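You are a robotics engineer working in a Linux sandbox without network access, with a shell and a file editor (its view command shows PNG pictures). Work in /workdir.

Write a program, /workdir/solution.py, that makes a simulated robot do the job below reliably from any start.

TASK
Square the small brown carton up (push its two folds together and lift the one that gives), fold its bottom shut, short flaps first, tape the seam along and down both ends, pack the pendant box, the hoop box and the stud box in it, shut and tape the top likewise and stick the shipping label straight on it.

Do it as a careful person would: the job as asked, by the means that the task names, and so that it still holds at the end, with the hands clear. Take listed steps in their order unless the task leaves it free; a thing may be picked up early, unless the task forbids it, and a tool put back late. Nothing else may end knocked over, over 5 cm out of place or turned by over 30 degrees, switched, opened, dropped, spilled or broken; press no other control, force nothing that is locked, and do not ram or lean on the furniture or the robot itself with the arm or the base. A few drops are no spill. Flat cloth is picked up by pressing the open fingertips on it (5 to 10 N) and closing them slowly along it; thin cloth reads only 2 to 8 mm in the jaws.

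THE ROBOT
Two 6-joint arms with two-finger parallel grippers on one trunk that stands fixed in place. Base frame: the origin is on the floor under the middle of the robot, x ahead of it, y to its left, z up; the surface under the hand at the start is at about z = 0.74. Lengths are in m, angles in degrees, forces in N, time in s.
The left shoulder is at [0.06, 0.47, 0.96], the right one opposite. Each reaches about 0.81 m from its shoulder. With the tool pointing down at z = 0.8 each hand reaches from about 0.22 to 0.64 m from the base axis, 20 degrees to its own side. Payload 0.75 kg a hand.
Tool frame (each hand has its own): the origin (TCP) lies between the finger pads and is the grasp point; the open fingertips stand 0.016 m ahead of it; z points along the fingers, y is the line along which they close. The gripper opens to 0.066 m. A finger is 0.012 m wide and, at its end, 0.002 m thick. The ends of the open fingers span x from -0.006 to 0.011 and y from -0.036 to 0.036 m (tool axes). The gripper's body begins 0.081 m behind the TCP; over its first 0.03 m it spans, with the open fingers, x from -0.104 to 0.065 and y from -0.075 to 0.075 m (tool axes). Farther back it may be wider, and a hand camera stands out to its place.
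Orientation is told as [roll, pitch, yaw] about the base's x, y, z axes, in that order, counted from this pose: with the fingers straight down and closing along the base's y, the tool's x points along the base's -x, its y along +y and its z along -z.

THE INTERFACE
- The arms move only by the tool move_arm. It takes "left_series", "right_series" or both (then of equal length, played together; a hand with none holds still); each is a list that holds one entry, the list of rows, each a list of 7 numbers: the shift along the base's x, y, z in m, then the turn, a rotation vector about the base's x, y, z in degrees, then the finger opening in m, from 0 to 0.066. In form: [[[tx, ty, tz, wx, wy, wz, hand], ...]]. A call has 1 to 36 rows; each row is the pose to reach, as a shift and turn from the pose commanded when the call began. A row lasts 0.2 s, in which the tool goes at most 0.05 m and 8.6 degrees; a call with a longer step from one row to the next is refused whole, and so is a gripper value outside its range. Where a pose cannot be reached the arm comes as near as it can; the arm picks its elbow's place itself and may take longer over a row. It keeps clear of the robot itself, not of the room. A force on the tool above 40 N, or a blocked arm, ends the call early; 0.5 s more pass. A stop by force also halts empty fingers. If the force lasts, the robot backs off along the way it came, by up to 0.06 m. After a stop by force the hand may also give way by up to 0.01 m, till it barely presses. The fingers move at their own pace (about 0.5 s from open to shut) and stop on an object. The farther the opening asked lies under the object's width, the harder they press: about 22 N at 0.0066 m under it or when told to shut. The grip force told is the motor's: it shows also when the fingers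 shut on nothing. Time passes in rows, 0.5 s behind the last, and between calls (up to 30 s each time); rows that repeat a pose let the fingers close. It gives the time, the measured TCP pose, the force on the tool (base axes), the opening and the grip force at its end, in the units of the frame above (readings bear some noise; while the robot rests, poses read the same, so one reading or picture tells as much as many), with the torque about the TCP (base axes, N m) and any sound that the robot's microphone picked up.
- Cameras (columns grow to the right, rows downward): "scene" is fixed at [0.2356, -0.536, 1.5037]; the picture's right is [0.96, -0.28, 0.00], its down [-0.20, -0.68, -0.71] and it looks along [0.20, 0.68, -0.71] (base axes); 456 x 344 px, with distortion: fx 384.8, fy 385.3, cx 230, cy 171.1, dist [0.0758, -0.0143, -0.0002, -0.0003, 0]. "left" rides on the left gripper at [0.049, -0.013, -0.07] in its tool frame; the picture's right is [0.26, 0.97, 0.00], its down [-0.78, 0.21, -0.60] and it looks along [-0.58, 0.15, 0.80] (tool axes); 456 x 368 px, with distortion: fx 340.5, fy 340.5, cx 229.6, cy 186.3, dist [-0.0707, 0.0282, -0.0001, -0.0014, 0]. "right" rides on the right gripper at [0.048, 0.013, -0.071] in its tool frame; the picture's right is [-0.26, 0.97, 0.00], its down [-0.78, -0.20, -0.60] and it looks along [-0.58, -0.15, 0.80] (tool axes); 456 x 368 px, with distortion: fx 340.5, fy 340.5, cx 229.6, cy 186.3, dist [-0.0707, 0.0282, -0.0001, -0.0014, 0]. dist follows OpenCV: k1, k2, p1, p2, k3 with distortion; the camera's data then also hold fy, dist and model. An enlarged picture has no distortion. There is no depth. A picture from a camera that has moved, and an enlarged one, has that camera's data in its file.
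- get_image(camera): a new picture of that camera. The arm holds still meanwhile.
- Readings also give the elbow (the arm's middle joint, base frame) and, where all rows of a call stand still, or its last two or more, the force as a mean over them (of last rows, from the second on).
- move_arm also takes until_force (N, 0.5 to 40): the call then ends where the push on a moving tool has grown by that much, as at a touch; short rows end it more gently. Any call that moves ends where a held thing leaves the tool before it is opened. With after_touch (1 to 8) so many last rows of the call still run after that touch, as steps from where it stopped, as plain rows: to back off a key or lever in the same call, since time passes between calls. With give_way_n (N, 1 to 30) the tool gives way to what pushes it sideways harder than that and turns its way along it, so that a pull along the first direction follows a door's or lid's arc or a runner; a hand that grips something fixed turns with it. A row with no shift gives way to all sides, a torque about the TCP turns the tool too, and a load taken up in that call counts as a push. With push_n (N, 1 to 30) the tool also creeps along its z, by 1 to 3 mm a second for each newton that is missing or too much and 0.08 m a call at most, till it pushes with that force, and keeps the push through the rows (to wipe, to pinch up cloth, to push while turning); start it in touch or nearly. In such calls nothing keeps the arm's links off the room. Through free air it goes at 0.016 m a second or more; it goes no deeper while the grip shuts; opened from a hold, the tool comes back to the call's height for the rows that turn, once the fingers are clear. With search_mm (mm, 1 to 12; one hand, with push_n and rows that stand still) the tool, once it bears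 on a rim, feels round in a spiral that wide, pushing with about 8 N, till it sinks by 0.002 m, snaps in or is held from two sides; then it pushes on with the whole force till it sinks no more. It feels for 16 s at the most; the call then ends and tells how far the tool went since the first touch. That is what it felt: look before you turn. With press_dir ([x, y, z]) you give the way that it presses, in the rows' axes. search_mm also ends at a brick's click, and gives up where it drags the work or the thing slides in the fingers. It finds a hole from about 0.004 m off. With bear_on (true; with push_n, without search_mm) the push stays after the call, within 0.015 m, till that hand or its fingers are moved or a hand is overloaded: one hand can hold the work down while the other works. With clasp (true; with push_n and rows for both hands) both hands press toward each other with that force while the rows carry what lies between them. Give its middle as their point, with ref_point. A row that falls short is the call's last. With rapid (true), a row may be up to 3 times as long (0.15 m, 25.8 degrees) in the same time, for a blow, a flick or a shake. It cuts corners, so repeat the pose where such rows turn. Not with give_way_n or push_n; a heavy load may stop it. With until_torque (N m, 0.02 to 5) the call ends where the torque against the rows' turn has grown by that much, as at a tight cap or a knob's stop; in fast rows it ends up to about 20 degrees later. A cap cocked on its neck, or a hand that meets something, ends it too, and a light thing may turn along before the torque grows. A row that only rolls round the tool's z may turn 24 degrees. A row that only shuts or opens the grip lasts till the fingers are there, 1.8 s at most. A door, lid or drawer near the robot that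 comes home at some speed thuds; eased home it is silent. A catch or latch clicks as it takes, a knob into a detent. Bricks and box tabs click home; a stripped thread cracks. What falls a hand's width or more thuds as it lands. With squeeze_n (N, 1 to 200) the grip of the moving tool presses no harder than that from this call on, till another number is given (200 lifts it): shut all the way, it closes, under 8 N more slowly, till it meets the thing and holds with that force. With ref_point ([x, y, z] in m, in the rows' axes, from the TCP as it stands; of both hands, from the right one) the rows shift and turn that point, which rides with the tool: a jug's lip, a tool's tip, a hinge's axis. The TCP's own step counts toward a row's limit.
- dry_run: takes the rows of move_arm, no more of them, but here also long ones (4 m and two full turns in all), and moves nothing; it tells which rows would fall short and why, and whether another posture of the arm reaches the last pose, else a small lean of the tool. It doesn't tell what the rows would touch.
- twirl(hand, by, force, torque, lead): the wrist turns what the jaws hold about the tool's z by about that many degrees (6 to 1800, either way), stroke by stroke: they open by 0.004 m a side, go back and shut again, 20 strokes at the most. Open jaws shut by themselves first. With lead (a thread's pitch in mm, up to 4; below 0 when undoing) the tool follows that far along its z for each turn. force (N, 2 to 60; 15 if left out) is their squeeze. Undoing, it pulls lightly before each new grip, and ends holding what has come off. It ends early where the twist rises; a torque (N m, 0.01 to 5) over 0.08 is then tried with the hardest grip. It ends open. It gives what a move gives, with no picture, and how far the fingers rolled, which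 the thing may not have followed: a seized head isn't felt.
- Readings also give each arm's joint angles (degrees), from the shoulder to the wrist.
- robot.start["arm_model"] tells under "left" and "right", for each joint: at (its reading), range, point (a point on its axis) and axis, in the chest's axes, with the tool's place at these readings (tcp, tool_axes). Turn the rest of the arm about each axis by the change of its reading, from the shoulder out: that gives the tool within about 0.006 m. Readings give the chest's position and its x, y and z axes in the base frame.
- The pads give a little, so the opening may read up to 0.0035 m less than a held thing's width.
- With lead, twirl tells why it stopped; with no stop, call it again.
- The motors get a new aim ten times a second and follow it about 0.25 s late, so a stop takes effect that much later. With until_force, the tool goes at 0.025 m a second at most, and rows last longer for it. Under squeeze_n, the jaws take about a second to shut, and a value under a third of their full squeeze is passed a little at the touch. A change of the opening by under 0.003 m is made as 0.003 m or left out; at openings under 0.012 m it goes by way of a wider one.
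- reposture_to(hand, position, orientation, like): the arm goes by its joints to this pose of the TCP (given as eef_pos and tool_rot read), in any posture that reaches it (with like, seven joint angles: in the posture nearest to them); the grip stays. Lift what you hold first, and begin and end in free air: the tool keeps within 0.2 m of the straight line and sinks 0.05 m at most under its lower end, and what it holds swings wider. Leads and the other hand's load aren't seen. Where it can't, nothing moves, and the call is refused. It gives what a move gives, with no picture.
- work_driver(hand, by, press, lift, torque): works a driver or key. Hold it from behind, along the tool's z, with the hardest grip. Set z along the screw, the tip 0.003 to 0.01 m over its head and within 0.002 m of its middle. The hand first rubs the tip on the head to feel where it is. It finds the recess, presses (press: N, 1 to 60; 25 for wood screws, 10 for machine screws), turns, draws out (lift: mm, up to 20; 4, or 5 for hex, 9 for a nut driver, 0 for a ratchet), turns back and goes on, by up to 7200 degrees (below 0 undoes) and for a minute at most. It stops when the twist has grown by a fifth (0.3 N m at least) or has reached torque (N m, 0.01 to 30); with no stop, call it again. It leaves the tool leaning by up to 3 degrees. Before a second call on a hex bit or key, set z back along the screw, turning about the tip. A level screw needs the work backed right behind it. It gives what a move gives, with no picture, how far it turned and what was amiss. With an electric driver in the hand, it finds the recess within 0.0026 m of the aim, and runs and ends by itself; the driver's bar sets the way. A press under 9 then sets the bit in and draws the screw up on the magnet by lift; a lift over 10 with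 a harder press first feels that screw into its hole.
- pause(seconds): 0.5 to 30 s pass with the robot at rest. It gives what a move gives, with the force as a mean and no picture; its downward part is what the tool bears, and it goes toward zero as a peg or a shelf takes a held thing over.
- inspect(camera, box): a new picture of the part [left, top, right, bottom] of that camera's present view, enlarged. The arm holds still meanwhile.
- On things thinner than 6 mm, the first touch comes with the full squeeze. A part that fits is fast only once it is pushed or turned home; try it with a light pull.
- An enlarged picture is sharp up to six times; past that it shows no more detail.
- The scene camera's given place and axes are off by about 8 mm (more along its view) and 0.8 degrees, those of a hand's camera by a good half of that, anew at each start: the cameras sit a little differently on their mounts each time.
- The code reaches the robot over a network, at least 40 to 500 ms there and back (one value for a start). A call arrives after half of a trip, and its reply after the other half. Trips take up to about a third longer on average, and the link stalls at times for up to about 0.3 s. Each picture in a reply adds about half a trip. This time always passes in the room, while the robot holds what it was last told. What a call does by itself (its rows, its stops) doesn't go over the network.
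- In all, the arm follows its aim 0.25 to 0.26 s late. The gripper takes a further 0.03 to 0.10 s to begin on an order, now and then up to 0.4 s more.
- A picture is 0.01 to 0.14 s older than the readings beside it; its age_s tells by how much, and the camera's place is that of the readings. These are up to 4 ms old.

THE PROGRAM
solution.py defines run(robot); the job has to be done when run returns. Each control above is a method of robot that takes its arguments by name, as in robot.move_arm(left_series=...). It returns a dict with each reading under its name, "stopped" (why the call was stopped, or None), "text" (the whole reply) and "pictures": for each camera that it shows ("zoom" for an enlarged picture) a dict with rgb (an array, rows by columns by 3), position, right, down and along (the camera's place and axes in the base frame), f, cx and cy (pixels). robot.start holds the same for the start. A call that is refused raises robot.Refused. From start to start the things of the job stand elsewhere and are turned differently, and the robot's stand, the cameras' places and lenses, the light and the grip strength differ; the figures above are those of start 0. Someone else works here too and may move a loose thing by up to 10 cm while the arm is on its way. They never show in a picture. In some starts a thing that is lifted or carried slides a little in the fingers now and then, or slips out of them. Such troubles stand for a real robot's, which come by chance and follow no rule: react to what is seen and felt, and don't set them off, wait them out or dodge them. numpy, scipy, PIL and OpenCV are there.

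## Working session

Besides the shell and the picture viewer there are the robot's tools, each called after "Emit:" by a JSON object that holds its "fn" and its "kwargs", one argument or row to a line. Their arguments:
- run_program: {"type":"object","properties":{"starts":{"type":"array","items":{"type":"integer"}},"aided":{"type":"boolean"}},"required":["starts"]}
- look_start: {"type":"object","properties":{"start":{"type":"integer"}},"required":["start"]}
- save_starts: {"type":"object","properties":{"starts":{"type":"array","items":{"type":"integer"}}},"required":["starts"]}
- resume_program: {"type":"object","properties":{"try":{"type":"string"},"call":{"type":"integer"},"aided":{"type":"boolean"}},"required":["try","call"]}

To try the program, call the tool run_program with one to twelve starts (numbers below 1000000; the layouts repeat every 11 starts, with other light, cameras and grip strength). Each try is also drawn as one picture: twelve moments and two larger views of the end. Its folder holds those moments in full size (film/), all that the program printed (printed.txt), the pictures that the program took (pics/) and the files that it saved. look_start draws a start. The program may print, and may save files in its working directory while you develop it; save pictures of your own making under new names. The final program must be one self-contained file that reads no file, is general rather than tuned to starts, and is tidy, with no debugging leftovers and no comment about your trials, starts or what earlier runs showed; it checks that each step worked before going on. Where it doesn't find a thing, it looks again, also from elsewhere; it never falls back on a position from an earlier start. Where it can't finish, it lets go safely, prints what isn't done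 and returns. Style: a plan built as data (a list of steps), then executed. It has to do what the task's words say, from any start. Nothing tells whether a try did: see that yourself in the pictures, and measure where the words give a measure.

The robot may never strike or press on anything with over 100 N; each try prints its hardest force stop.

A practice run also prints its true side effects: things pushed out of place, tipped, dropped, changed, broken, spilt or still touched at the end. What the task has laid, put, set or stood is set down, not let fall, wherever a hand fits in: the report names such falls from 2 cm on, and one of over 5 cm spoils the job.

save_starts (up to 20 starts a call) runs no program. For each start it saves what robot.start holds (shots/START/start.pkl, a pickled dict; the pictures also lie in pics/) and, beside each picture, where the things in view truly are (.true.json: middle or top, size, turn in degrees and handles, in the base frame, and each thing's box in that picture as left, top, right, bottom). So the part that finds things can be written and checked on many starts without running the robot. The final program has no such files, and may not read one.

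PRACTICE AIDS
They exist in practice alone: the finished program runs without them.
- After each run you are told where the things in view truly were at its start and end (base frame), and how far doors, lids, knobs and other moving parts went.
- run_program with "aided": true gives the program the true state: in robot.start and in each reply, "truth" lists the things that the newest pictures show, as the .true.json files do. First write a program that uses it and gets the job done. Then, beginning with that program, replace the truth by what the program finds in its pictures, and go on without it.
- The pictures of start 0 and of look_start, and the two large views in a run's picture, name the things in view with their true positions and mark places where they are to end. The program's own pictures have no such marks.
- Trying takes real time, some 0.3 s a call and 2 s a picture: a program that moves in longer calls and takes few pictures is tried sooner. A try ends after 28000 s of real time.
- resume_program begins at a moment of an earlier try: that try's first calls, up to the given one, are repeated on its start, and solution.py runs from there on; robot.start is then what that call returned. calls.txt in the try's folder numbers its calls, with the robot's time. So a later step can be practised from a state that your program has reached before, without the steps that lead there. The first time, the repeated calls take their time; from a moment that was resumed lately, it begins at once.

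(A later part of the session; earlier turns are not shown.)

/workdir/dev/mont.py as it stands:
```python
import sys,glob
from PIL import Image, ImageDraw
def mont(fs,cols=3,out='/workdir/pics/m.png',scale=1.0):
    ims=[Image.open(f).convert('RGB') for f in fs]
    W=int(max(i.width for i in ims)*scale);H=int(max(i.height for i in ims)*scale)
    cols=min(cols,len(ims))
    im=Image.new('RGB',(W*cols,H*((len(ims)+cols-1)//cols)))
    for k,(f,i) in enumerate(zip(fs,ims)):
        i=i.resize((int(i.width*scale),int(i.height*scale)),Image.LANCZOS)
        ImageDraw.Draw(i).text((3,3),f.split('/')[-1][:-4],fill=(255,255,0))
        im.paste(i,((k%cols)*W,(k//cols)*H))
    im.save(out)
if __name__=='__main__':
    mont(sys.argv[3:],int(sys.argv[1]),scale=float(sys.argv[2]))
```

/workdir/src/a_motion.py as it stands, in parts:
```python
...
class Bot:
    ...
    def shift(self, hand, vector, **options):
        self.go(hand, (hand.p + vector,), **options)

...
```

```bash
cd /workdir && cut -c1-200 runs/140_start1030/log.txt | sed -n '8,60p'
```

```text
  f7 hoop b sr q0.47 NOT FOUND [0.324 0.008] [82] err [7, -1, 2] 2s
  f8 hoop b slr q0.26 NOT FOUND [0.324 0.008] [82] err [7, -1, 2] 3s
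  f9 hoop b slrlr q0.32 NOT FOUND [0.324 0.008] [82] err [7, -1, 2] 5s
  f10 hoop b slrlrlr q0.33 NOT FOUND [0.324 0.008] [82] err [7, -1, 2] 6s
  f12 hoop b slrlrlr q0.30 NOT FOUND [0.324 0.008] [82] err [7, -1, 2] 6s
  f13 hoop b slrlrlr q0.66 [0.324 0.003] [78] err [7, -6, -2] 1s
  face [-0.978  0.21   0.   ] [(0.35, 0, 0.055), (0.32, 0, 0.115), (0.25, 0, 0.11), (0.49, 51, 0.168), (0.01, 100, 0.187), (0.48, 57, 0.154)]
  face [ 0.978 -0.21  -0.   ] [(0.08, 100, 0.12)]
  underside [ 0.978 -0.21  -0.   ]
  f14 hoop b sr q0.74 [0.325 0.006] [79] err [8, -3, -1] 0s
188 lays_f:46 r [0.327 0.004 0.795] lag [ 2 -2  0] F [0 1 4] w 0.0659 | [0.317 0.009 0.772] 80.0 89
190 lays_f:47 r [0.327 0.005 0.794] lag [ 2 -1 -1] F [1 2 5] w 0.0328 | [0.32  0.008 0.772] 79.0 89
192 lays_f:48 r [0.364 0.    0.794] lag [-1  3  1] F [-10  -9   5] w 0.0328 | [0.342 0.007 0.777] 76.0 48
194 lays_f:50 r [ 0.366 -0.001  0.793] lag [1 1 0] F [-8 -6  3] w 0.0547 | [0.349 0.005 0.773] 75.0 34
196 lays_f:51 r [ 0.398 -0.009  0.828] lag [ 0  1 -1] F [-13 -10   3] w 0.0547 | [0.36  0.002 0.761] 78.0 5
  f15 hoop b s q0.78 [0.371 0.001] [75] err [11, -1, -3] 0s
  f16 hoop b sr q0.69 [ 0.37  -0.002] [74] err [10, -4, -4] 0s
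209 grips_:15 r [ 0.371 -0.004  0.801] lag [ 1 -2  1] F [ -9 -13   1] w 0.0655 | [0.36  0.002 0.761] 78.0 5
213 settle(3) {r [ 0.369 -0.002  0.802] lag [ 1  0 -2] F [ 0  1 -4] w 0.0655: array([ 0.37 , -0.002,  0.8  ])} | [0.36  0.002 0.761] 78.0 5
215 grips_:17 r [ 0.37  -0.001  0.773] lag [0 1 1] F [1 2 3] w 0.0655 | [0.36  0.002 0.761] 78.0 5
217 grips_:19 r [ 0.37  -0.002  0.772] lag [0 0 0] F [0 1 5] w 0.0533 | [0.363 0.001 0.761] 78.0 5
  f17 hoop b sr q0.73 [ 0.315 -0.386] [93] err [1, -7, 0] 0s
END True
```

```bash
cd /workdir && cat > dev/x.py <<'EOF'
UNTIL=99
Dev.verbose=('grips_box',)
EOF
```

```text
(no output)
```

Emit:
{"fn": "run_program", "kwargs": {
  "starts": [1030,1032],
  "aided": true
}}

```text
start 1030: the program ran to its end; ended at 652 s after 369 calls; force stops 0; side effects: none; picture: runs/141_start1030/film.png
truly, at the start (base frame, m): pendant box middle [0.26, -0.044, 0.757], turned 0.0 degrees; small brown carton inside top [0.33, 0.275, 0.818], turned -90.0 degrees; hoop box middle [0.549, 0.082, 0.757], turned -180.0 degrees; stud box middle [0.413, -0.146, 0.757], turned 34.0 degrees; shipping label middle [0.563, -0.05, 0.815], turned -90.0 degrees; small brown carton left wall middle [0.37, 0.3, 0.748], turned to 2.0 degrees (shut 90.0, open 0.0); small brown carton left top flap middle [0.45, 0.3, 0.748], turned to 0.0 degrees (shut 90.0, open 0.0); small brown carton left bottom flap middle [0.29, 0.3, 0.748], turned to 0.0 degrees (shut 90.0, open 0.0); small brown carton front top flap middle [0.454, 0.275, 0.742], turned to 0.0 degrees (shut 90.0, open 0.0); small brown carton front bottom flap middle [0.286, 0.275, 0.742], turned to 0.0 degrees (shut 90.0, open 0.0); small brown carton back bottom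 flap middle [0.286, 0.125, 0.751], turned to 0.0 degrees (shut 90.0, open 0.0); small brown carton right wall middle [0.37, 0.1, 0.744], turned to 2.0 degrees (shut 90.0, open 0.0); small brown carton back wall middle [0.37, 0.125, 0.751], turned to 178.0 degrees (shut 90.0, open 0.0); red tape gun middle [0.404, 0.504, 0.769], turned 10.0 degrees; small brown carton back top flap middle [0.454, 0.125, 0.751], turned to 0.0 degrees (shut 90.0, open 0.0); small brown carton right top flap middle [0.45, 0.1, 0.744], turned to -0.0 degrees (shut 90.0, open 0.0)
truly, at the end (base frame, m): small brown carton middle [0.303, 0.039, 0.742], turned -89.0 degrees; pendant box middle [0.313, -0.482, 0.757], turned 90.0 degrees; small brown carton inside top [0.263, 0.039, 0.818], turned -89.0 degrees; hoop box middle [0.313, -0.376, 0.757], turned 91.0 degrees; stud box middle [0.317, -0.594, 0.757], turned 91.0 degrees; shipping label middle [0.563, -0.05, 0.815], turned -90.0 degrees; small brown carton left wall middle [0.302, 0.069, 0.771], turned to 19.7 degrees (shut 90.0, open 0.0); small brown carton left top flap middle [0.382, 0.071, 0.771], turned to 0.0 degrees (shut 90.0, open 0.0); small brown carton left bottom flap middle [0.222, 0.068, 0.771], turned to 0.0 degrees (shut 90.0, open 0.0); small brown carton front top flap middle [0.387, 0.041, 0.742], turned to 0.1 degrees (shut 90.0, open 0.0); small brown carton front bottom flap middle [0.219, 0.038, 0.742], turned to 0.2 degrees (shut 90.0, open 0.0); small brown carton right wall middle [0.306, -0.132, 0.767], turned to 19.7 degrees (shut 90.0, open 0.0); small brown carton back wall middle [0.305, -0.102, 0.796], turned to 160.3 degrees (shut 90.0, open 0.0); small brown carton right top flap middle [0.386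, -0.13, 0.767], turned to -0.0 degrees (shut 90.0, open 0.0); small brown carton right bottom flap middle [0.226, -0.133, 0.767], turned to -0.0 degrees (shut 90.0, open 0.0); small brown carton back top flap middle [0.389, -0.1, 0.796], turned to 0.0 degrees (shut 90.0, open 0.0)
truly, parts that move: small brown carton left wall turns from 90 (shut) to 0 (open) degrees: 2 at the start, 2 to 90.5 on the way, 19.7 at the end; small brown carton left top flap turns from 90 (shut) to 0 (open) degrees: 0 at the start, 0 to 0 on the way, 0 at the end; small brown carton left bottom flap turns from 90 (shut) to 0 (open) degrees: 0 at the start, 0 to 0 on the way, 0 at the end; small brown carton front top flap turns from 90 (shut) to 0 (open) degrees: 0 at the start, 0 to 0.1 on the way, 0.1 at the end; small brown carton front bottom flap turns from 90 (shut) to 0 (open) degrees: 0 at the start, 0 to 0.2 on the way, 0.2 at the end; small brown carton back bottom flap turns from 90 (shut) to 0 (open) degrees: 0 at the start, 0 to 0 on the way, 0 at the end; small brown carton right wall turns from 90 (shut) to 0 (open) degrees: 2 at the start, 2 to 90.5 on the way, 19.7 at the end; small brown carton back wall turns from 90 (shut) to 0 (open) degrees: 178 at the start, 89.6 to 178 on the way, 160.3 at the end
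RETRY 256 ('overbend',) Failed('the carton has sprung back') g:134
RETRY 312 ('lift_fold',) Failed('the fold of the carton has not risen') g:96
STOP 368 ('lift_fold',) Failed('the carton is not to be seen') g:94 e:171 e:166

start 1032: the program ran to its end; ended at 1360 s after 961 calls; force stops 0; side effects: none; picture: runs/141_start1032/film.png
truly, at the start (base frame, m): pendant box middle [0.392, 0.043, 0.757], turned -158.0 degrees; small brown carton inside top [0.349, 0.346, 0.819], turned -92.0 degrees; hoop box middle [0.362, -0.093, 0.757], turned 152.0 degrees; stud box middle [0.539, -0.011, 0.757], turned 48.0 degrees; shipping label middle [0.658, 0.084, 0.815], turned -90.0 degrees; small brown carton left wall middle [0.389, 0.37, 0.748], turned to 2.0 degrees (shut 90.0, open 0.0); small brown carton left top flap middle [0.469, 0.368, 0.748], turned to 0.0 degrees (shut 90.0, open 0.0); small brown carton left bottom flap middle [0.31, 0.372, 0.748], turned to 0.0 degrees (shut 90.0, open 0.0); small brown carton front top flap middle [0.473, 0.342, 0.742], turned to -0.0 degrees (shut 90.0, open 0.0); small brown carton front bottom flap middle [0.305, 0.347, 0.742], turned to -0.0 degrees (shut 90.0, open 0.0); red tape gun middle [0.454, 0.604, 0.769], turned 10.0 degrees; small brown carton right bottom flap middle [0.304, 0.172, 0.744], turned to -0.0 degrees (shut 90.0, open 0.0); small brown carton right wall middle [0.384, 0.169, 0.744], turned to 2.0 degrees (shut 90.0, open 0.0); small brown carton back bottom flap middle [0.301, 0.197, 0.751], turned to 0.0 degrees (shut 90.0, open 0.0); small brown carton back wall middle [0.385, 0.195, 0.751], turned to 178.0 degrees (shut 90.0, open 0.0); small brown carton back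 top flap middle [0.469, 0.193, 0.751], turned to 0.0 degrees (shut 90.0, open 0.0)
truly, at the end (base frame, m): small brown carton middle [0.406, -0.061, 0.787], turned -91.0 degrees; shipping label middle [0.292, -0.06, 0.835], turned 178.0 degrees; red tape gun middle [0.465, 0.595, 0.769], turned 5.0 degrees
truly, parts that move: small brown carton left wall turns from 90 (shut) to 0 (open) degrees: 2 at the start, 2 to 135 on the way, 89.6 at the end; small brown carton left top flap turns from 90 (shut) to 0 (open) degrees: 0 at the start, 0 to 96.1 on the way, 89.8 at the end; small brown carton left bottom flap turns from 90 (shut) to 0 (open) degrees: 0 at the start, 0 to 94.4 on the way, 89.7 at the end; small brown carton front top flap turns from 90 (shut) to 0 (open) degrees: -0 at the start, -2.5 to 90.3 on the way, 90.1 at the end; small brown carton front bottom flap turns from 90 (shut) to 0 (open) degrees: -0 at the start, -0.7 to 90.3 on the way, 89.9 at the end; small brown carton right bottom flap turns from 90 (shut) to 0 (open) degrees: -0 at the start, -0 to 97.2 on the way, 89.7 at the end; small brown carton right wall turns from 90 (shut) to 0 (open) degrees: 2 at the start, 2 to 135 on the way, 89.6 at the end; small brown carton back bottom flap turns from 90 (shut) to 0 (open) degrees: 0 at the start, 0 to 90.3 on the way, 89.9 at the end
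<string>:37: UserWarning: Optimal rotation is not uniquely or poorly defined for the given sets of vectors.
END t 1360
```

```bash
cd /workdir; for s in 1030 1032; do grep -E "grips_:17|RETRY|STOP" runs/141_start$s/log.txt | cut -c1-100; sed -n '/== 43/,$p' runs/141_start$s/log.txt | cut -c1-140; done
```

```text
 95 grips_:17 r [ 0.417 -0.154  0.772] lag [ 0 -1  0] F [1 1 4] w 0.0659 | c [0.38  0.195 0.746] yaw
 117 grips_:17 r [ 0.264 -0.05   0.771] lag [-1 -1 -1] F [1 1 4] w 0.0659 | c [0.38  0.195 0.746] ya
 140 grips_:17 l [0.555 0.073 0.77 ] lag [ 0  1 -2] F [ 1 -2  4] w 0.0659 | c [0.38  0.195 0.746] ya
 173 grips_:17 r [ 0.327 -0.062  0.772] lag [0 0 0] F [1 2 3] w 0.0659 | c [0.38  0.195 0.746] yaw -
RETRY 256 ('overbend',) Failed('the carton has sprung back') g:134
RETRY 312 ('lift_fold',) Failed('the fold of the carton has not risen') g:96
STOP 368 ('lift_fold',) Failed('the carton is not to be seen') g:94 e:171 e:166
 95 grips_:17 r [ 0.354 -0.089  0.773] lag [0 1 1] F [0 1 2] w 0.0660 | c [0.376 0.272 0.746] yaw -9
 116 grips_:17 r [0.385 0.048 0.772] lag [2 0 0] F [1 1 3] w 0.0660 | c [0.376 0.272 0.746] yaw -91 
 136 grips_:17 r [ 0.527 -0.008  0.768] lag [-2 -1 -4] F [-8 -8  3] w 0.0660 | c [0.376 0.272 0.747]
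 533 grips_:17 r [ 0.312 -0.484  0.774] lag [ 0 -1  0] F [ 1 -2  3] w 0.0655 | c [ 0.366 -0.02   0.7
 575 grips_:17 r [ 0.316 -0.59   0.775] lag [ 3 -1  1] F [-3  2  2] w 0.0658 | c [0.37  0.175 0.871]
 613 grips_:17 r [ 0.319 -0.371  0.775] lag [2 1 1] F [-1  0  3] w 0.0655 | c [ 0.369 -0.024  0.788]
== 43 ('restore_gun',) done: call 860 t 1228 rss 195
  f67 carton s q0.79 [0.4   0.118] [-101, 91, 90, 90, 90, 90] err [0, 0, 0, 1, 0, 0, 0, 0] 0s
  f68 carton slr q0.75 [0.4   0.118] [-101, 91, 90, 90, 90, 90] err [-1, 0, 0, 1, 0, 0, 0, 0] 1s
  f69 carton slr q0.77 [ 0.32 -0.06] [-90, 91, 90, 90, 90, 90] err [1, 1, 0, 0, 0, 0, 0, 0] 1s
== 44 ('place_for_label',) done: call 886 t 1261 rss 226
  f70 label sl q0.84 [0.647 0.088] [0] err [-1, 1, 0] 0s
   refined [-1.668  1.221  0.08 ]
== 45 ('take_label',) done: call 907 t 1291 rss 197
  f71 carton s q0.75 [ 0.32  -0.059] [-90, 90, 90, 90, 90, 90] err [1, 2, 0, 0, 0, 0, 0, 0] 0s
== 46 ('bring_label',) done: call 913 t 1298 rss 209
  f72 label s q0.01 NOT FOUND [0.646 0.088] [0] err [366, 156, -88] 0s
   refined [365.82  156.439 -87.92 ]
== 47 ('check_feeder',) done: call 915 t 1300 rss 209
  f73 carton s q0.74 [ 0.32  -0.059] [-90, 90, 90, 90, 90, 90] err [1, 2, 0, 0, 0, 0, 0, 0] 0s
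  f74 label s q0.76 [ 0.282 -0.06 ] [-90] err [1, 2, 2] 0s
   refined [1.304 1.754 0.717]
== 48 ('lay_label',) done: call 927 t 1311 rss 209
  f75 carton s q0.78 [ 0.32  -0.057] [-90, 91, 90, 90, 90, 90] err [1, 1, 0, 0, 0, 0, 0, 0] 0s
  f76 label s q0.95 [ 0.283 -0.057] [-91] err [1, 1, 1] 0s
   refined [0.934 0.641 0.66 ]
== 49 ('stick_label',) done: call 960 t 1360 rss 209
  c [ 0.319 -0.058  0.787] yaw -90 phi 90 bt:90 ft:90 lB:90 lt:90 rB:90 rt:90
    label [  1 -38   0] yaw -1.6 0 [0.835, 0.835] a 0
END t 1360
```

```bash
cd /workdir && sed -n '/== 1 /,$p' runs/141_start1030/log.txt | cut -c1-170; cat src/g_erect.py
```

```text
== 1 ('clear_boxes',) done: call 185 t 314 rss 162
  f16 carton s q0.77 [0.379 0.267] [-91, 3] err [-3, -2, 0, 1] 0s
== 2 ('see_blank',) done: call 187 t 316 rss 166
  f17 carton sl q0.72 [0.379 0.266] [-91, 2] err [-2, -4, 0, 0] 1s
  f18 carton sl q0.72 [0.325 0.045] [-86, 1] err [0, 1, 0, -1] 1s
== 3 ('slide_blank',) done: call 200 t 340 rss 162
  f19 carton sr q0.73 [0.326 0.052] [-86, 27] err [-3, -4, 1, 1] 1s
== 4 ('lift_fold',) done: call 236 t 391 rss 162
  f20 carton s q0.71 [0.322 0.169] [-87, 25] err [0, -3, 0, 0] 5s
RETRY 256 ('overbend',) Failed('the carton has sprung back') g:134
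  c [0.326 0.103 0.775] yaw -87 phi 24 
  f21 carton s q0.78 [0.32  0.169] [-87, 25] err [-3, -3, 0, 1] 0s
== 2 ('see_blank',) done: call 265 t 451 rss 167
  f22 carton sl q0.70 [0.321 0.17 ] [-87, 25] err [-2, -2, 0, 0] 1s
  f23 carton sl q0.61 [0.329 0.041] [-91, 4] err [3, 0, -1, -1] 9s
== 3 ('slide_blank',) done: call 279 t 482 rss 166
  f24 carton sr q0.49 [0.342 0.075] [-90, 13] err [18, 22, 1, -7] 9s
RETRY 312 ('lift_fold',) Failed('the fold of the carton has not risen') g:96
  c [ 0.323 -0.017  0.769] yaw -92 phi 20 
  f25 carton s q0.64 [0.339 0.069] [-92, 13] err [15, 16, -1, -6] 0s
== 2 ('see_blank',) done: call 321 t 558 rss 168
  f26 carton sl q0.65 [0.324 0.052] [-92, 20] err [-1, -1, 0, 0] 8s
  f27 carton sl q0.52 [0.315 0.022] [-90, 4] err [3, 0, -1, -1] 9s
== 3 ('slide_blank',) done: call 336 t 596 rss 166
  f28 carton sr q0.41 NOT FOUND [0.314 0.037] [-90, 30] err [5, 2, 0, 10] 9s
STOP 368 ('lift_fold',) Failed('the carton is not to be seen') g:94 e:171 e:166
  c [ 0.309 -0.035  0.769] yaw -90 phi 20 


# ---------------------------------------------------------------- squaring the carton up

NEAR_SPOT, FAR_SPOT = 0.03 * X, 0.2 * X     # where the flat carton is pressed to slide it, and to swing it round
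TWIST = 2.4                                 # the fingertips turn it by so many radians for each metre that it slides


class Erecting(Bench):
    @property
    def squared(self):
        return self.blank.values[3] > 72

    def slide_route(self, spot, start, goal):
        """Places (x, y and yaw) by way of which a spot of the flat carton slides, so that it passes the other things.
        The carton tends to trail behind that spot."""
        outline = np.array([(x, y, 0) for x in np.linspace(-0.104, 0.254, 10) for y in np.linspace(-0.122, 0.122, 7)]) - spot
        lever = spot[0] - HALF_WIDE
        blocks = [block for name, block in self.bot.blocks.items() if name not in ('table', 'stand', 'carton')]

        def score(corners):
            path, legs = np.linspace(corners[:-1], corners[1:], 6)[1:].reshape(-1, 3), np.diff(corners, axis=0)
            points = np.array([at_height(place, TABLE) + outline @ spin(place[2]).T for place in path])
            room = np.min([block.distance(points) for block in blocks], (0, 2))
            yaws = corners[1:, 2] - legs[:, 2] / 2
            trailing = (legs[:, 1] * cos(yaws) - legs[:, 0] * sin(yaws)) * lever / (lever ** 2 + 0.113 ** 2)
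            amiss = np.r_[0.012 - room, self.edge + 0.06 - points[..., 0].mean(1), 0.275 - path[:, 0],
                          norm(path[:, :2] - self.left.shoulder[:2]) - 0.58,
                          abs(np.radians(legs[:, 2]) - trailing) / TWIST - norm(legs[:, :2])]
            return -amiss.clip(0).sum() - norm(legs * [1, 1, 0.002]).sum() / 20

        chance, best = np.random.default_rng(0), np.linspace(start, goal, 5)
        result = score(best)
        for _ in range(1200):
            trial = best.copy()
            trial[chance.integers(1, 4)] += chance.normal(0, 1, 3) * [0.03, 0.03, 8] * chance.choice([0.2, 1, 2])
            result, best = max((result, best), (score(trial), trial), key=lambda pair: pair[0])
        return best[1:]

    def slide_blank(self):
        """Draws the flat carton to where both hands reach its folds."""
        blank = self.blank
        place = np.array([min(np.clip(self.edge + 0.115, 0.31, 0.35), self.label.tip[0] - 0.135), 0.01, -90])
        for slack in (1, 1, 1.2, 1.4, 1.6, 2):
            askew = wrap(blank.values[2] - place[2])
            spot = NEAR_SPOT if abs(askew) < 50 else FAR_SPOT
            start = np.r_[(blank.centre + blank.axes @ spot)[:2], place[2] + askew]
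            if self.squared or np.all(abs(start - place) < slack * np.array([0.012, 0.02, 5])):
                return
            self.drag(blank, [self.left], spot, TABLE + 0.01, self.slide_route(spot, start, place) - start)
            self.peer(self.left, blank.centre + 0.05 * blank.axes[:, 0])
            self.find(blank)
        raise Failed('the flat carton does not slide into place')

    def touch_table(self, hand, tip, axes):
        poses = [by_tip(at_height(tip, TABLE + z), axes, 0) for z in (0.08, 0.03, 0.014)]
        self.bot.travel(hand, poses, ['table', 'carton'])
        self.bot.fly(hand, poses[1])
        self.bot.go(hand, poses[2], step=0.008)
        if not self.bot.touch(hand, -UP, 0.036):
            raise Failed(f'the {hand.side} hand does not feel the table')

    def feel(self, hand, direction, height):
        """Steps along at one height till the hand is held back."""
        for _ in range(14):
            self.bot.shift(hand, 0.005 * direction + 0.7 * (height - hand.pos[2]) * UP)
            if -hand.lag @ direction > 0.005:
                return
        raise Failed('the folds of the carton are not where they were seen')

    def lift_fold(self):
        """Pushes the folds together and lifts the right one, which gives."""
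        bot, left, right, blank = self.bot, self.left, self.right, self.blank
        yaw, u = blank.values[2], blank.axes[:, 0]
        if self.squared:
            return
        self.touch_table(left, blank.centre - 0.12 * u, tilt(yaw, 19, 180))
        if blank.values[3] > 14:
            return
        self.touch_table(right, blank.centre + 0.27 * u, tilt(yaw + 180, 15))
        height = right.pos[2] + 0.005
        bot.go(right, (at_height(right.p, height),))
        self.feel(right, -u, height)
        hinge = right.pos + TIP * right.R[:, 2] - 0.015 * u - arc(2, u, 2 * HALF_WIDE)

        def at(rise):
            ease = np.clip((rise - 35) / 30, 0, 1) * (0.009 * u - 0.003 * UP)
            return by_tip(hinge + arc(rise, u, 2 * HALF_WIDE) + ease, tilt(yaw + 180, 15 + rise / 4))

        bot.go(right, *map(at, (10, 20, 30, 40, 50, 60, 70, 77)), step=0.01)
        bot.go(right, *map(at, range(70, 29, -10)), step=0.02)
        bot.fly(right, (right.p + 0.07 * u + 0.02 * UP,))
        blank.values = np.r_[blank.values[:2] - 0.015 * u[:2], yaw, 30]
        self.find(blank, ())
        if blank.values[3] < 14:
            raise Failed('the fold of the carton has not risen')

    def overbend(self):
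        """Takes the raised fold between the spread fingers and bends it well past square, since it springs back."""
        bot, left, right, blank = self.bot, self.left, self.right, self.blank
        yaw, u = blank.values[2], blank.axes[:, 0]

        def at(rise, up=0.0, lean=20.0):
            axes = tilt(yaw + 180, lean, 90)
            front = axes[:, 1] * -np.sign(axes[:, 1] @ u)
            return by_tip(hinge + arc(rise, u, 2 * HALF_WIDE) + up * UP - OPEN / 2 * front, axes, OPEN)

        if self.squared:
            return
        hinge, first = blank.hinge - 0.03 * u + 0.006 * UP, max(18, blank.values[3] - 16)
        start = at(first)
        above = start[0] + 0.03 * u + 0.07 * UP, *start[1:]
        if norm(right.p - above[0]) > 0.15:
            bot.travel(right, [above, start, at(90), at(143)], ['carton', 'table'])
        bot.fly(right, above, (start[0] + 0.04 * UP,))
        bot.go(right, start, step=0.012)
        self.feel(right, -u, start[0][2])
        hinge = hinge + right.p - start[0]
        bot.go(right, *[at(max(rise, first), 0.002) for rise in range(26, 51, 8)], step=0.01)
        heel = left.p + left.R @ [-0.006, 0, TIP]
        leaning = [tilt(yaw, lean, 180) for lean in (25, 31, 37)]
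        bot.go(left, *[by_tip(heel + 0.006 * axes[:, 0], axes) for axes in leaning], swing=3)
        bot.go(right, at(60, 0.001), at(70, 0, 18), at(80, -0.001, 15), at(87, -0.003, 12), at(90, -0.006, 12), step=0.01)
        bot.shift(left, 0.012 * UP - 0.02 * u, step=0.01)
        bot.fly(left, (left.p - 0.1 * u + 0.04 * UP,), (left.p - 0.15 * u + 0.15 * UP,))
        bot.go(right, *[at(rise, np.interp(rise, [100, 120], [-0.007, 0]), np.interp(rise, [90, 110, 143], [12, 10, 22]))
                        for rise in (100, 110, 120, 130, 137, 143)], step=0.01)
        bot.go(right, *[at(rise, 0.004, 16) for rise in range(132, 91, -10)], step=0.01)
        bot.fly(right, (right.p + 0.04 * u + 0.06 * UP,), (right.p + 0.2 * u + 0.08 * UP,))
        blank.values = np.r_[blank.values[:3], 86]
        self.note(blank)
        self.find(blank)
        if not self.squared:
            raise Failed('the carton has sprung back')

    def see_blank(self):
        self.park()
        self.find(self.blank)
```

```bash
cd /workdir && cat > dev/x.py <<'EOF'
UNTIL=5; Dev.attempts=1
Dev.verbose=('overbend',)
_go=Bot.go
def go(s,h,*poses,**o):
    if 'overbend' in {f.name for f in traceback.extract_stack()} and len(poses)>3:
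        for p in poses: _go(s,h,p,**o); Z(Dev.job.blank.centre+[0,-.02,.08],.17)
    else: _go(s,h,*poses,**o)
Bot.go=go
EOF
```

```text
(no output)
```

Emit:
{"fn": "resume_program", "kwargs": {
  "try": "141_start1030",
  "call": 236,
  "aided": true
}}

```text
start 1030: the program ran to its end; ended at 483 s after 85 calls; force stops 0; side effects: none; picture: runs/142_start1030/film.png
truly, at the start (base frame, m): pendant box middle [0.26, -0.044, 0.757], turned 0.0 degrees; small brown carton inside top [0.33, 0.275, 0.818], turned -90.0 degrees; hoop box middle [0.549, 0.082, 0.757], turned -180.0 degrees; stud box middle [0.413, -0.146, 0.757], turned 34.0 degrees; shipping label middle [0.563, -0.05, 0.815], turned -90.0 degrees; small brown carton left wall middle [0.37, 0.3, 0.748], turned to 2.0 degrees (shut 90.0, open 0.0); small brown carton left top flap middle [0.45, 0.3, 0.748], turned to 0.0 degrees (shut 90.0, open 0.0); small brown carton left bottom flap middle [0.29, 0.3, 0.748], turned to 0.0 degrees (shut 90.0, open 0.0); small brown carton front top flap middle [0.454, 0.275, 0.742], turned to 0.0 degrees (shut 90.0, open 0.0); small brown carton front bottom flap middle [0.286, 0.275, 0.742], turned to 0.0 degrees (shut 90.0, open 0.0); small brown carton back bottom flap middle [0.286, 0.125, 0.751], turned to 0.0 degrees (shut 90.0, open 0.0); small brown carton right wall middle [0.37, 0.1, 0.744], turned to 2.0 degrees (shut 90.0, open 0.0); small brown carton back wall middle [0.37, 0.125, 0.751], turned to 178.0 degrees (shut 90.0, open 0.0); red tape gun middle [0.404, 0.504, 0.769], turned 10.0 degrees; small brown carton back top flap middle [0.454, 0.125, 0.751], turned to 0.0 degrees (shut 90.0, open 0.0); small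 brown carton right top flap middle [0.45, 0.1, 0.744], turned to -0.0 degrees (shut 90.0, open 0.0)
truly, at the end (base frame, m): small brown carton middle [0.319, 0.096, 0.742], turned -84.0 degrees; pendant box middle [0.313, -0.482, 0.757], turned 90.0 degrees; hoop box middle [0.313, -0.376, 0.757], turned 91.0 degrees; stud box middle [0.317, -0.594, 0.757], turned 91.0 degrees; shipping label middle [0.563, -0.05, 0.815], turned -90.0 degrees; small brown carton left wall middle [0.307, 0.199, 0.819], turned to 91.2 degrees (shut 90.0, open 0.0); small brown carton left top flap middle [0.387, 0.208, 0.819], turned to 0.0 degrees (shut 90.0, open 0.0); small brown carton left bottom flap middle [0.228, 0.191, 0.819], turned to 0.0 degrees (shut 90.0, open 0.0); small brown carton back wall middle [0.318, 0.1, 0.895], turned to 88.8 degrees (shut 90.0, open 0.0); red tape gun middle [0.404, 0.504, 0.769], turned 10.0 degrees; small brown carton right wall middle [0.33, -0.003, 0.819], turned to 91.2 degrees (shut 90.0, open 0.0); small brown carton back top flap middle [0.402, 0.109, 0.895], turned to 0.0 degrees (shut 90.0, open 0.0); small brown carton right bottom flap middle [0.251, -0.012, 0.819], turned to -0.0 degrees (shut 90.0, open 0.0); small brown carton back bottom flap middle [0.235, 0.091, 0.895], turned to 0.0 degrees (shut 90.0, open 0.0); small brown carton right top flap middle [0.409, 0.006, 0.819], turned to -0.0 degrees (shut 90.0, open 0.0); black fan pendant middle [0.505, -0.315, 0.77], turned -90.0 degrees
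truly, parts that move: small brown carton left wall turns from 90 (shut) to 0 (open) degrees: 2 at the start, 2 to 135 on the way, 91.2 at the end; small brown carton left top flap turns from 90 (shut) to 0 (open) degrees: 0 at the start, 0 to 0 on the way, 0 at the end; small brown carton left bottom flap turns from 90 (shut) to 0 (open) degrees: 0 at the start, 0 to 0 on the way, 0 at the end; small brown carton front top flap turns from 90 (shut) to 0 (open) degrees: 0 at the start, 0 to 1.2 on the way, 1.1 at the end; small brown carton front bottom flap turns from 90 (shut) to 0 (open) degrees: 0 at the start, 0 to 0.1 on the way, 0.1 at the end; small brown carton back bottom flap turns from 90 (shut) to 0 (open) degrees: 0 at the start, 0 to 0 on the way, 0 at the end; small brown carton right wall turns from 90 (shut) to 0 (open) degrees: 2 at the start, 2 to 135 on the way, 91.2 at the end; small brown carton back wall turns from 90 (shut) to 0 (open) degrees: 178 at the start, 45 to 178 on the way, 88.8 at the end
END t 483
```

```bash
cd /workdir && cut -c1-170 runs/142_start1030/log.txt; ls runs/142_start1030/pics | grep zoom.png | tr '\n' ' '
```

```text
resumed 141_start1030/mark_04_ 0.09
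 238 overbe:115 r [ 0.345 -0.196  0.836] lag [ 0  1 -2] F [-6 -4  2] w 0.0659 | c [ 0.334 -0.012  0.776] yaw -86 phi 25 
 240 overbe:116 r [ 0.345 -0.196  0.798] lag [-1  1  0] F [1 1 3] w 0.0659 | c [ 0.334 -0.016  0.767] yaw -86 phi 18 
 250 feel(9) r [ 0.345 -0.157  0.797] lag [ 3 -6 -2] F [-6 -9  3] w 0.0659 | c [ 0.335 -0.016  0.767] yaw -86 phi 18 
 252 overbe:119 r [ 0.345 -0.149  0.819] lag [ 4 -5 -1] F [-2 -4 -4] w 0.0659 | c [ 0.335 -0.011  0.778] yaw -86 phi 28 
 255 overbe:119 r [ 0.345 -0.138  0.838] lag [ 4 -5  0] F [ 0 -4 -5] w 0.0659 | c [ 0.335 -0.006  0.788] yaw -86 phi 36 
 258 overbe:119 r [ 0.343 -0.125  0.854] lag [ 4 -5  0] F [ 1 -3 -3] w 0.0659 | c [0.334 0.001 0.796] yaw -86 phi 44 
 261 overbe:119 r [ 0.342 -0.11   0.869] lag [ 4 -5  0] F [ 0 -3 -4] w 0.0659 | c [0.333 0.008 0.803] yaw -86 phi 52 
 264 overbe:122 l [0.319 0.173 0.756] lag [ 2 -2  2] F [0 2 9] w 0.0000 | c [0.331 0.012 0.805] yaw -86 phi 52 
 266 overbe:123 r [ 0.339 -0.088  0.882] lag [ 3 -4 -1] F [-5 -9  1] w 0.0659 | c [0.331 0.021 0.811] yaw -86 phi 61 
 269 overbe:123 r [ 0.341 -0.065  0.897] lag [ 6 -5  2] F [ -6 -11   4] w 0.0662 | c [0.332 0.033 0.818] yaw -86 phi 70 
 272 overbe:123 r [ 0.344 -0.04   0.91 ] lag [11 -5  8] F [ -5 -13   7] w 0.0662 | c [0.334 0.046 0.826] yaw -85 tip 4 phi 78 
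 275 overbe:123 r [ 0.338 -0.016  0.913] lag [7 0 9] F [ -5 -11   6] w 0.0662 | c [0.331 0.059 0.825] yaw -85 tip 4 phi 88 
 278 overbe:123 r [ 0.337 -0.011  0.904] lag [ 6 -3  3] F [ -4 -11   2] w 0.0659 | c [0.33  0.061 0.818] yaw -86 phi 94 
 281 overbe:124 l [0.317 0.192 0.768] lag [ 2 -2  2] F [ 2 -3 -7] w 0.0000 | c [0.33  0.061 0.818] yaw -86 phi 94 
 283 overbe:125 l [0.307 0.344 0.92 ] lag [ 3 -1  5] F [-1 -2 -5] w 0.0000 | c [0.33  0.062 0.818] yaw -86 phi 95 
 285 overbe:126 r [0.334 0.015 0.9  ] lag [ 5 -3  1] F [ -6 -12   2] w 0.0659 | c [0.329 0.075 0.816] yaw -86 phi 105 
 288 overbe:126 r [0.33  0.04  0.893] lag [ 3 -3 -3] F [ -6 -14   0] w 0.0659 | c [0.326 0.091 0.812] yaw -86 phi 114 
 291 overbe:126 r [0.327 0.064 0.884] lag [ 2 -2 -3] F [ -8 -16   0] w 0.0659 | c [0.324 0.109 0.808] yaw -85 phi 121 
 294 overbe:126 r [0.326 0.086 0.866] lag [ 2 -1 -3] F [ -8 -14   2] w 0.0659 | c [0.323 0.128 0.799] yaw -86 phi 132 
 297 overbe:126 r [0.327 0.099 0.862] lag [ 5 -1  7] F [ -7 -15   8] w 0.0659 | c [0.325 0.141 0.796] yaw -86 phi 135 
 300 overbe:126 r [0.33  0.112 0.864] lag [ 8  2 22] F [ -6 -16  16] w 0.0659 | c [0.327 0.155 0.796] yaw -85 phi 135 
 303 overbe:128 r [0.323 0.09  0.868] lag [ 0 -1 -2] F [-2 -4 -4] w 0.0659 | c [0.324 0.143 0.802] yaw -85 phi 129 
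 306 overbe:128 r [0.323 0.071 0.88 ] lag [-2  1 -6] F [ 8 16  1] w 0.0659 | c [0.323 0.131 0.807] yaw -85 phi 121 
 309 overbe:128 r [0.326 0.047 0.893] lag [-1  0 -6] F [ 8 14  0] w 0.0659 | c [0.324 0.119 0.813] yaw -85 phi 111 
 312 overbe:128 r [0.328 0.021 0.9  ] lag [-1 -1 -6] F [ 8 13 -1] w 0.0659 | c [0.325 0.106 0.817] yaw -85 phi 101 
 315 overbe:128 r [ 0.33  -0.005  0.903] lag [ 0 -1 -6] F [ 7 12 -1] w 0.0659 | c [0.326 0.094 0.819] yaw -85 phi 91 
 318 overbe:129 r [ 0.346 -0.204  0.99 ] lag [ 0 -1  1] F [5 6 2] w 0.0659 | c [0.326 0.094 0.819] yaw -85 phi 91 
  f20 carton s q0.68 [0.326 0.089] [-85, 91] err [-1, -4, 0, 0] 6s
== 5 ('overbend',) done: call 321 t 483 rss 137
END t 483
292_zoom.png 295_zoom.png 298_zoom.png 301_zoom.png 306_zoom.png 309_zoom.png 312_zoom.png 315_zoom.png 318_zoom.png 325_zoom.png 328_zoom.png 331_zoom.png 334_zoom.png 337_zoom.png 340_zoom.png 343_zoom.png 346_zoom.png 349_zoom.png 352_zoom.png 355_zoom.png 358_zoom.png 
```

```bash
cd /workdir && cat > dev/x.py <<'EOF'
UNTIL=5; Dev.attempts=1
_p=Bot.play
def p_(s,tracks,*a,**o):
    _p(s,tracks,*a,**o)
    st=[f for f in traceback.extract_stack() if f.name=='overbend']
    if st and st[0].lineno>=122:
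        Z(Dev.job.blank.centre+[0,-.02,.08],.17); C(f'{Dev.n} {st[0].lineno} {Dev.job.right} {Dev.job.left.lag}',False)
Bot.play=p_
EOF
```

```text
(no output)
```

Emit:
{"fn": "resume_program", "kwargs": {
  "try": "141_start1030",
  "call": 236,
  "aided": true
}}

```text
start 1030: the program ran to its end; ended at 439 s after 29 calls; force stops 0; side effects: none; picture: runs/143_start1030/film.png
truly, at the start (base frame, m): pendant box middle [0.26, -0.044, 0.757], turned 0.0 degrees; small brown carton inside top [0.33, 0.275, 0.818], turned -90.0 degrees; hoop box middle [0.549, 0.082, 0.757], turned -180.0 degrees; stud box middle [0.413, -0.146, 0.757], turned 34.0 degrees; shipping label middle [0.563, -0.05, 0.815], turned -90.0 degrees; small brown carton left wall middle [0.37, 0.3, 0.748], turned to 2.0 degrees (shut 90.0, open 0.0); small brown carton left top flap middle [0.45, 0.3, 0.748], turned to 0.0 degrees (shut 90.0, open 0.0); small brown carton left bottom flap middle [0.29, 0.3, 0.748], turned to 0.0 degrees (shut 90.0, open 0.0); small brown carton front top flap middle [0.454, 0.275, 0.742], turned to 0.0 degrees (shut 90.0, open 0.0); small brown carton front bottom flap middle [0.286, 0.275, 0.742], turned to 0.0 degrees (shut 90.0, open 0.0); small brown carton back bottom flap middle [0.286, 0.125, 0.751], turned to 0.0 degrees (shut 90.0, open 0.0); small brown carton right wall middle [0.37, 0.1, 0.744], turned to 2.0 degrees (shut 90.0, open 0.0); small brown carton back wall middle [0.37, 0.125, 0.751], turned to 178.0 degrees (shut 90.0, open 0.0); red tape gun middle [0.404, 0.504, 0.769], turned 10.0 degrees; small brown carton back top flap middle [0.454, 0.125, 0.751], turned to 0.0 degrees (shut 90.0, open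 0.0); small brown carton right top flap middle [0.45, 0.1, 0.744], turned to -0.0 degrees (shut 90.0, open 0.0)
truly, at the end (base frame, m): small brown carton middle [0.321, 0.101, 0.742], turned -83.0 degrees; pendant box middle [0.313, -0.482, 0.757], turned 90.0 degrees; hoop box middle [0.313, -0.376, 0.757], turned 91.0 degrees; stud box middle [0.317, -0.594, 0.757], turned 91.0 degrees; shipping label middle [0.563, -0.05, 0.815], turned -90.0 degrees; small brown carton left wall middle [0.31, 0.192, 0.818], turned to 82.2 degrees (shut 90.0, open 0.0); small brown carton left top flap middle [0.389, 0.201, 0.818], turned to 0.0 degrees (shut 90.0, open 0.0); small brown carton left bottom flap middle [0.231, 0.182, 0.818], turned to -0.0 degrees (shut 90.0, open 0.0); small brown carton right wall middle [0.334, -0.01, 0.818], turned to 82.2 degrees (shut 90.0, open 0.0); red tape gun middle [0.404, 0.504, 0.769], turned 10.0 degrees; small brown carton right bottom flap middle [0.255, -0.02, 0.818], turned to 0.0 degrees (shut 90.0, open 0.0); small brown carton right top flap middle [0.413, -0.001, 0.818], turned to -0.0 degrees (shut 90.0, open 0.0); small brown carton back wall middle [0.323, 0.081, 0.894], turned to 97.8 degrees (shut 90.0, open 0.0); small brown carton back top flap middle [0.407, 0.091, 0.894], turned to 0.0 degrees (shut 90.0, open 0.0); small brown carton back bottom flap middle [0.24, 0.071, 0.894], turned to 0.0 degrees (shut 90.0, open 0.0); black fan pendant middle [0.505, -0.315, 0.77], turned -90.0 degrees
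truly, parts that move: small brown carton left wall turns from 90 (shut) to 0 (open) degrees: 2 at the start, 2 to 135 on the way, 82.2 at the end; small brown carton left top flap turns from 90 (shut) to 0 (open) degrees: 0 at the start, 0 to 0 on the way, 0 at the end; small brown carton left bottom flap turns from 90 (shut) to 0 (open) degrees: 0 at the start, 0 to 0 on the way, -0 at the end; small brown carton front top flap turns from 90 (shut) to 0 (open) degrees: 0 at the start, 0 to 0.1 on the way, 0.1 at the end; small brown carton front bottom flap turns from 90 (shut) to 0 (open) degrees: 0 at the start, 0 to 0.1 on the way, 0.1 at the end; small brown carton back bottom flap turns from 90 (shut) to 0 (open) degrees: 0 at the start, 0 to 0 on the way, 0 at the end; small brown carton right wall turns from 90 (shut) to 0 (open) degrees: 2 at the start, 2 to 135 on the way, 82.2 at the end; small brown carton back wall turns from 90 (shut) to 0 (open) degrees: 178 at the start, 45 to 178 on the way, 97.8 at the end
END t 439
```

```bash
cd /workdir && cut -c1-170 runs/143_start1030/log.txt; python3 dev/mont.py 4 0.85 $(ls runs/143_start1030/pics/*zoom.png | head -4) runs/142_start1030/pics/{309,312,315,318}_zoom.png
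```

```text
resumed 141_start1030/mark_04_ 0.09
 251 122 r [ 0.34  -0.106  0.872] lag [ 1 -1  2] F [-2 -4 -2] w 0.0659 [ 0.002 -0.003  0.002] c [0.332 0.011 0.804] yaw -86 phi 53 
 253 123 r [ 0.337 -0.006  0.914] lag [ 6  2 11] F [ -5 -11   9] w 0.0662 [0.005 0.001 0.002] c [0.331 0.065 0.826] yaw -85 tip 5 phi 91 
 255 124 r [ 0.336 -0.007  0.905] lag [5 2 3] F [ 0 -3  3] w 0.0659 [ 0.002 -0.002  0.001] c [0.329 0.073 0.818] yaw -85 phi 87 
 257 125 r [ 0.336 -0.007  0.905] lag [5 1 2] F [ 0 -3  6] w 0.0659 [ 0.003 -0.001  0.004] c [0.329 0.073 0.818] yaw -85 phi 87 
 259 126 r [0.328 0.113 0.863] lag [ 6  3 21] F [ -5 -12  17] w 0.0659 [ 0.003 -0.001  0.005] c [0.327 0.157 0.796] yaw -85 phi 135 
 261 128 r [ 0.329 -0.003  0.904] lag [-1  1 -6] F [ 7 11 -1] w 0.0659 [ 0.004 -0.001  0.006] c [0.33  0.087 0.818] yaw -84 phi 82 
 263 129 r [ 0.345 -0.204  0.99 ] lag [-1 -1  1] F [6 6 0] w 0.0659 [ 0.004 -0.001  0.006] c [0.33  0.087 0.818] yaw -84 phi 82 
  f20 carton s q0.65 [0.329 0.081] [-85, 86] err [0, -15, -1, 3] 0s
== 5 ('overbend',) done: call 265 t 439 rss 133
END t 439
```

View /workdir/pics/m.png

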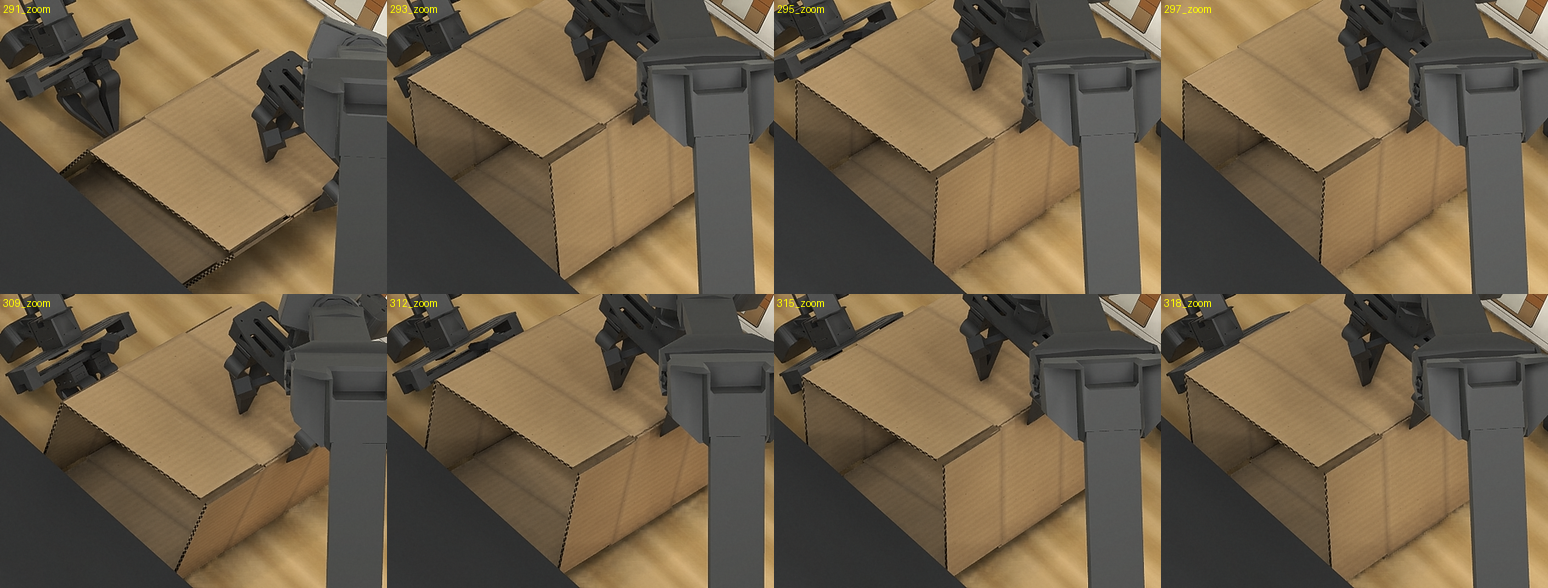

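```bash
cd /workdir && cat > dev/x.py <<'EOF'
UNTIL=5; Dev.attempts=1
_f=Job.feel
def f_(s,h,d,z):
    _f(s,h,d,z); s.bot.shift(h,0.005*UP)
Job.feel=f_
_p=Bot.play
def p_(s,tracks,*a,**o):
    _p(s,tracks,*a,**o)
    st=[f for f in traceback.extract_stack() if f.name=='overbend']
    if st and st[0].lineno>=123:
        C(f'{Dev.n} {st[0].lineno} {Dev.job.right} {Dev.job.left.lag}')
Bot.play=p_
EOF
```

```text
(no output)
```

Emit:
{"fn": "resume_program", "kwargs": {
  "try": "141_start1030",
  "call": 236,
  "aided": true
}}

```text
start 1030: the program ran to its end; ended at 444 s after 29 calls; force stops 0; side effects: none; picture: runs/144_start1030/film.png
truly, at the start (base frame, m): pendant box middle [0.26, -0.044, 0.757], turned 0.0 degrees; small brown carton inside top [0.33, 0.275, 0.818], turned -90.0 degrees; hoop box middle [0.549, 0.082, 0.757], turned -180.0 degrees; stud box middle [0.413, -0.146, 0.757], turned 34.0 degrees; shipping label middle [0.563, -0.05, 0.815], turned -90.0 degrees; small brown carton left wall middle [0.37, 0.3, 0.748], turned to 2.0 degrees (shut 90.0, open 0.0); small brown carton left top flap middle [0.45, 0.3, 0.748], turned to 0.0 degrees (shut 90.0, open 0.0); small brown carton left bottom flap middle [0.29, 0.3, 0.748], turned to 0.0 degrees (shut 90.0, open 0.0); small brown carton front top flap middle [0.454, 0.275, 0.742], turned to 0.0 degrees (shut 90.0, open 0.0); small brown carton front bottom flap middle [0.286, 0.275, 0.742], turned to 0.0 degrees (shut 90.0, open 0.0); small brown carton back bottom flap middle [0.286, 0.125, 0.751], turned to 0.0 degrees (shut 90.0, open 0.0); small brown carton right wall middle [0.37, 0.1, 0.744], turned to 2.0 degrees (shut 90.0, open 0.0); small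 brown carton back wall middle [0.37, 0.125, 0.751], turned to 178.0 degrees (shut 90.0, open 0.0); red tape gun middle [0.404, 0.504, 0.769], turned 10.0 degrees; small brown carton back top flap middle [0.454, 0.125, 0.751], turned to 0.0 degrees (shut 90.0, open 0.0); small brown carton right top flap middle [0.45, 0.1, 0.744], turned to -0.0 degrees (shut 90.0, open 0.0)
truly, at the end (base frame, m): small brown carton middle [0.314, 0.171, 0.742], turned -86.0 degrees; pendant box middle [0.313, -0.482, 0.757], turned 90.0 degrees; small brown carton inside top [0.275, 0.168, 0.818], turned -86.0 degrees; hoop box middle [0.313, -0.376, 0.757], turned 91.0 degrees; stud box middle [0.317, -0.594, 0.757], turned 91.0 degrees; shipping label middle [0.563, -0.05, 0.815], turned -90.0 degrees; small brown carton left wall middle [0.312, 0.204, 0.779], turned to 26.8 degrees (shut 90.0, open 0.0); small brown carton left bottom flap middle [0.232, 0.199, 0.779], turned to 0.0 degrees (shut 90.0, open 0.0); small brown carton left top flap middle [0.392, 0.21, 0.779], turned to 0.0 degrees (shut 90.0, open 0.0); red tape gun middle [0.404, 0.504, 0.769], turned 10.0 degrees; small brown carton front bottom flap middle [0.231, 0.165, 0.742], turned to 0.1 degrees (shut 90.0, open 0.0); small brown carton back wall middle [0.324, 0.037, 0.813], turned to 153.2 degrees (shut 90.0, open 0.0); small brown carton right wall middle [0.326, 0.003, 0.776], turned to 26.8 degrees (shut 90.0, open 0.0); black fan pendant middle [0.505, -0.315, 0.77], turned -90.0 degrees; small brown carton right top flap middle [0.406, 0.009, 0.776], turned to -0.0 degrees (shut 90.0, open 0.0); small brown carton back top flap middle [0.407, 0.043, 0.813], turned to 0.0 degrees (shut 90.0, open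 0.0)
truly, parts that move: small brown carton left wall turns from 90 (shut) to 0 (open) degrees: 2 at the start, 2 to 89.3 on the way, 26.8 at the end; small brown carton left top flap turns from 90 (shut) to 0 (open) degrees: 0 at the start, 0 to 0 on the way, 0 at the end; small brown carton left bottom flap turns from 90 (shut) to 0 (open) degrees: 0 at the start, 0 to 0 on the way, 0 at the end; small brown carton front top flap turns from 90 (shut) to 0 (open) degrees: 0 at the start, 0 to 0 on the way, 0 at the end; small brown carton front bottom flap turns from 90 (shut) to 0 (open) degrees: 0 at the start, 0 to 0.1 on the way, 0.1 at the end; small brown carton back bottom flap turns from 90 (shut) to 0 (open) degrees: 0 at the start, 0 to 0 on the way, 0 at the end; small brown carton right wall turns from 90 (shut) to 0 (open) degrees: 2 at the start, 2 to 89.3 on the way, 26.8 at the end; small brown carton back wall turns from 90 (shut) to 0 (open) degrees: 178 at the start, 90.8 to 178 on the way, 153.2 at the end
STOP 264 ('overbend',) Failed('the carton has sprung back') g:134
```

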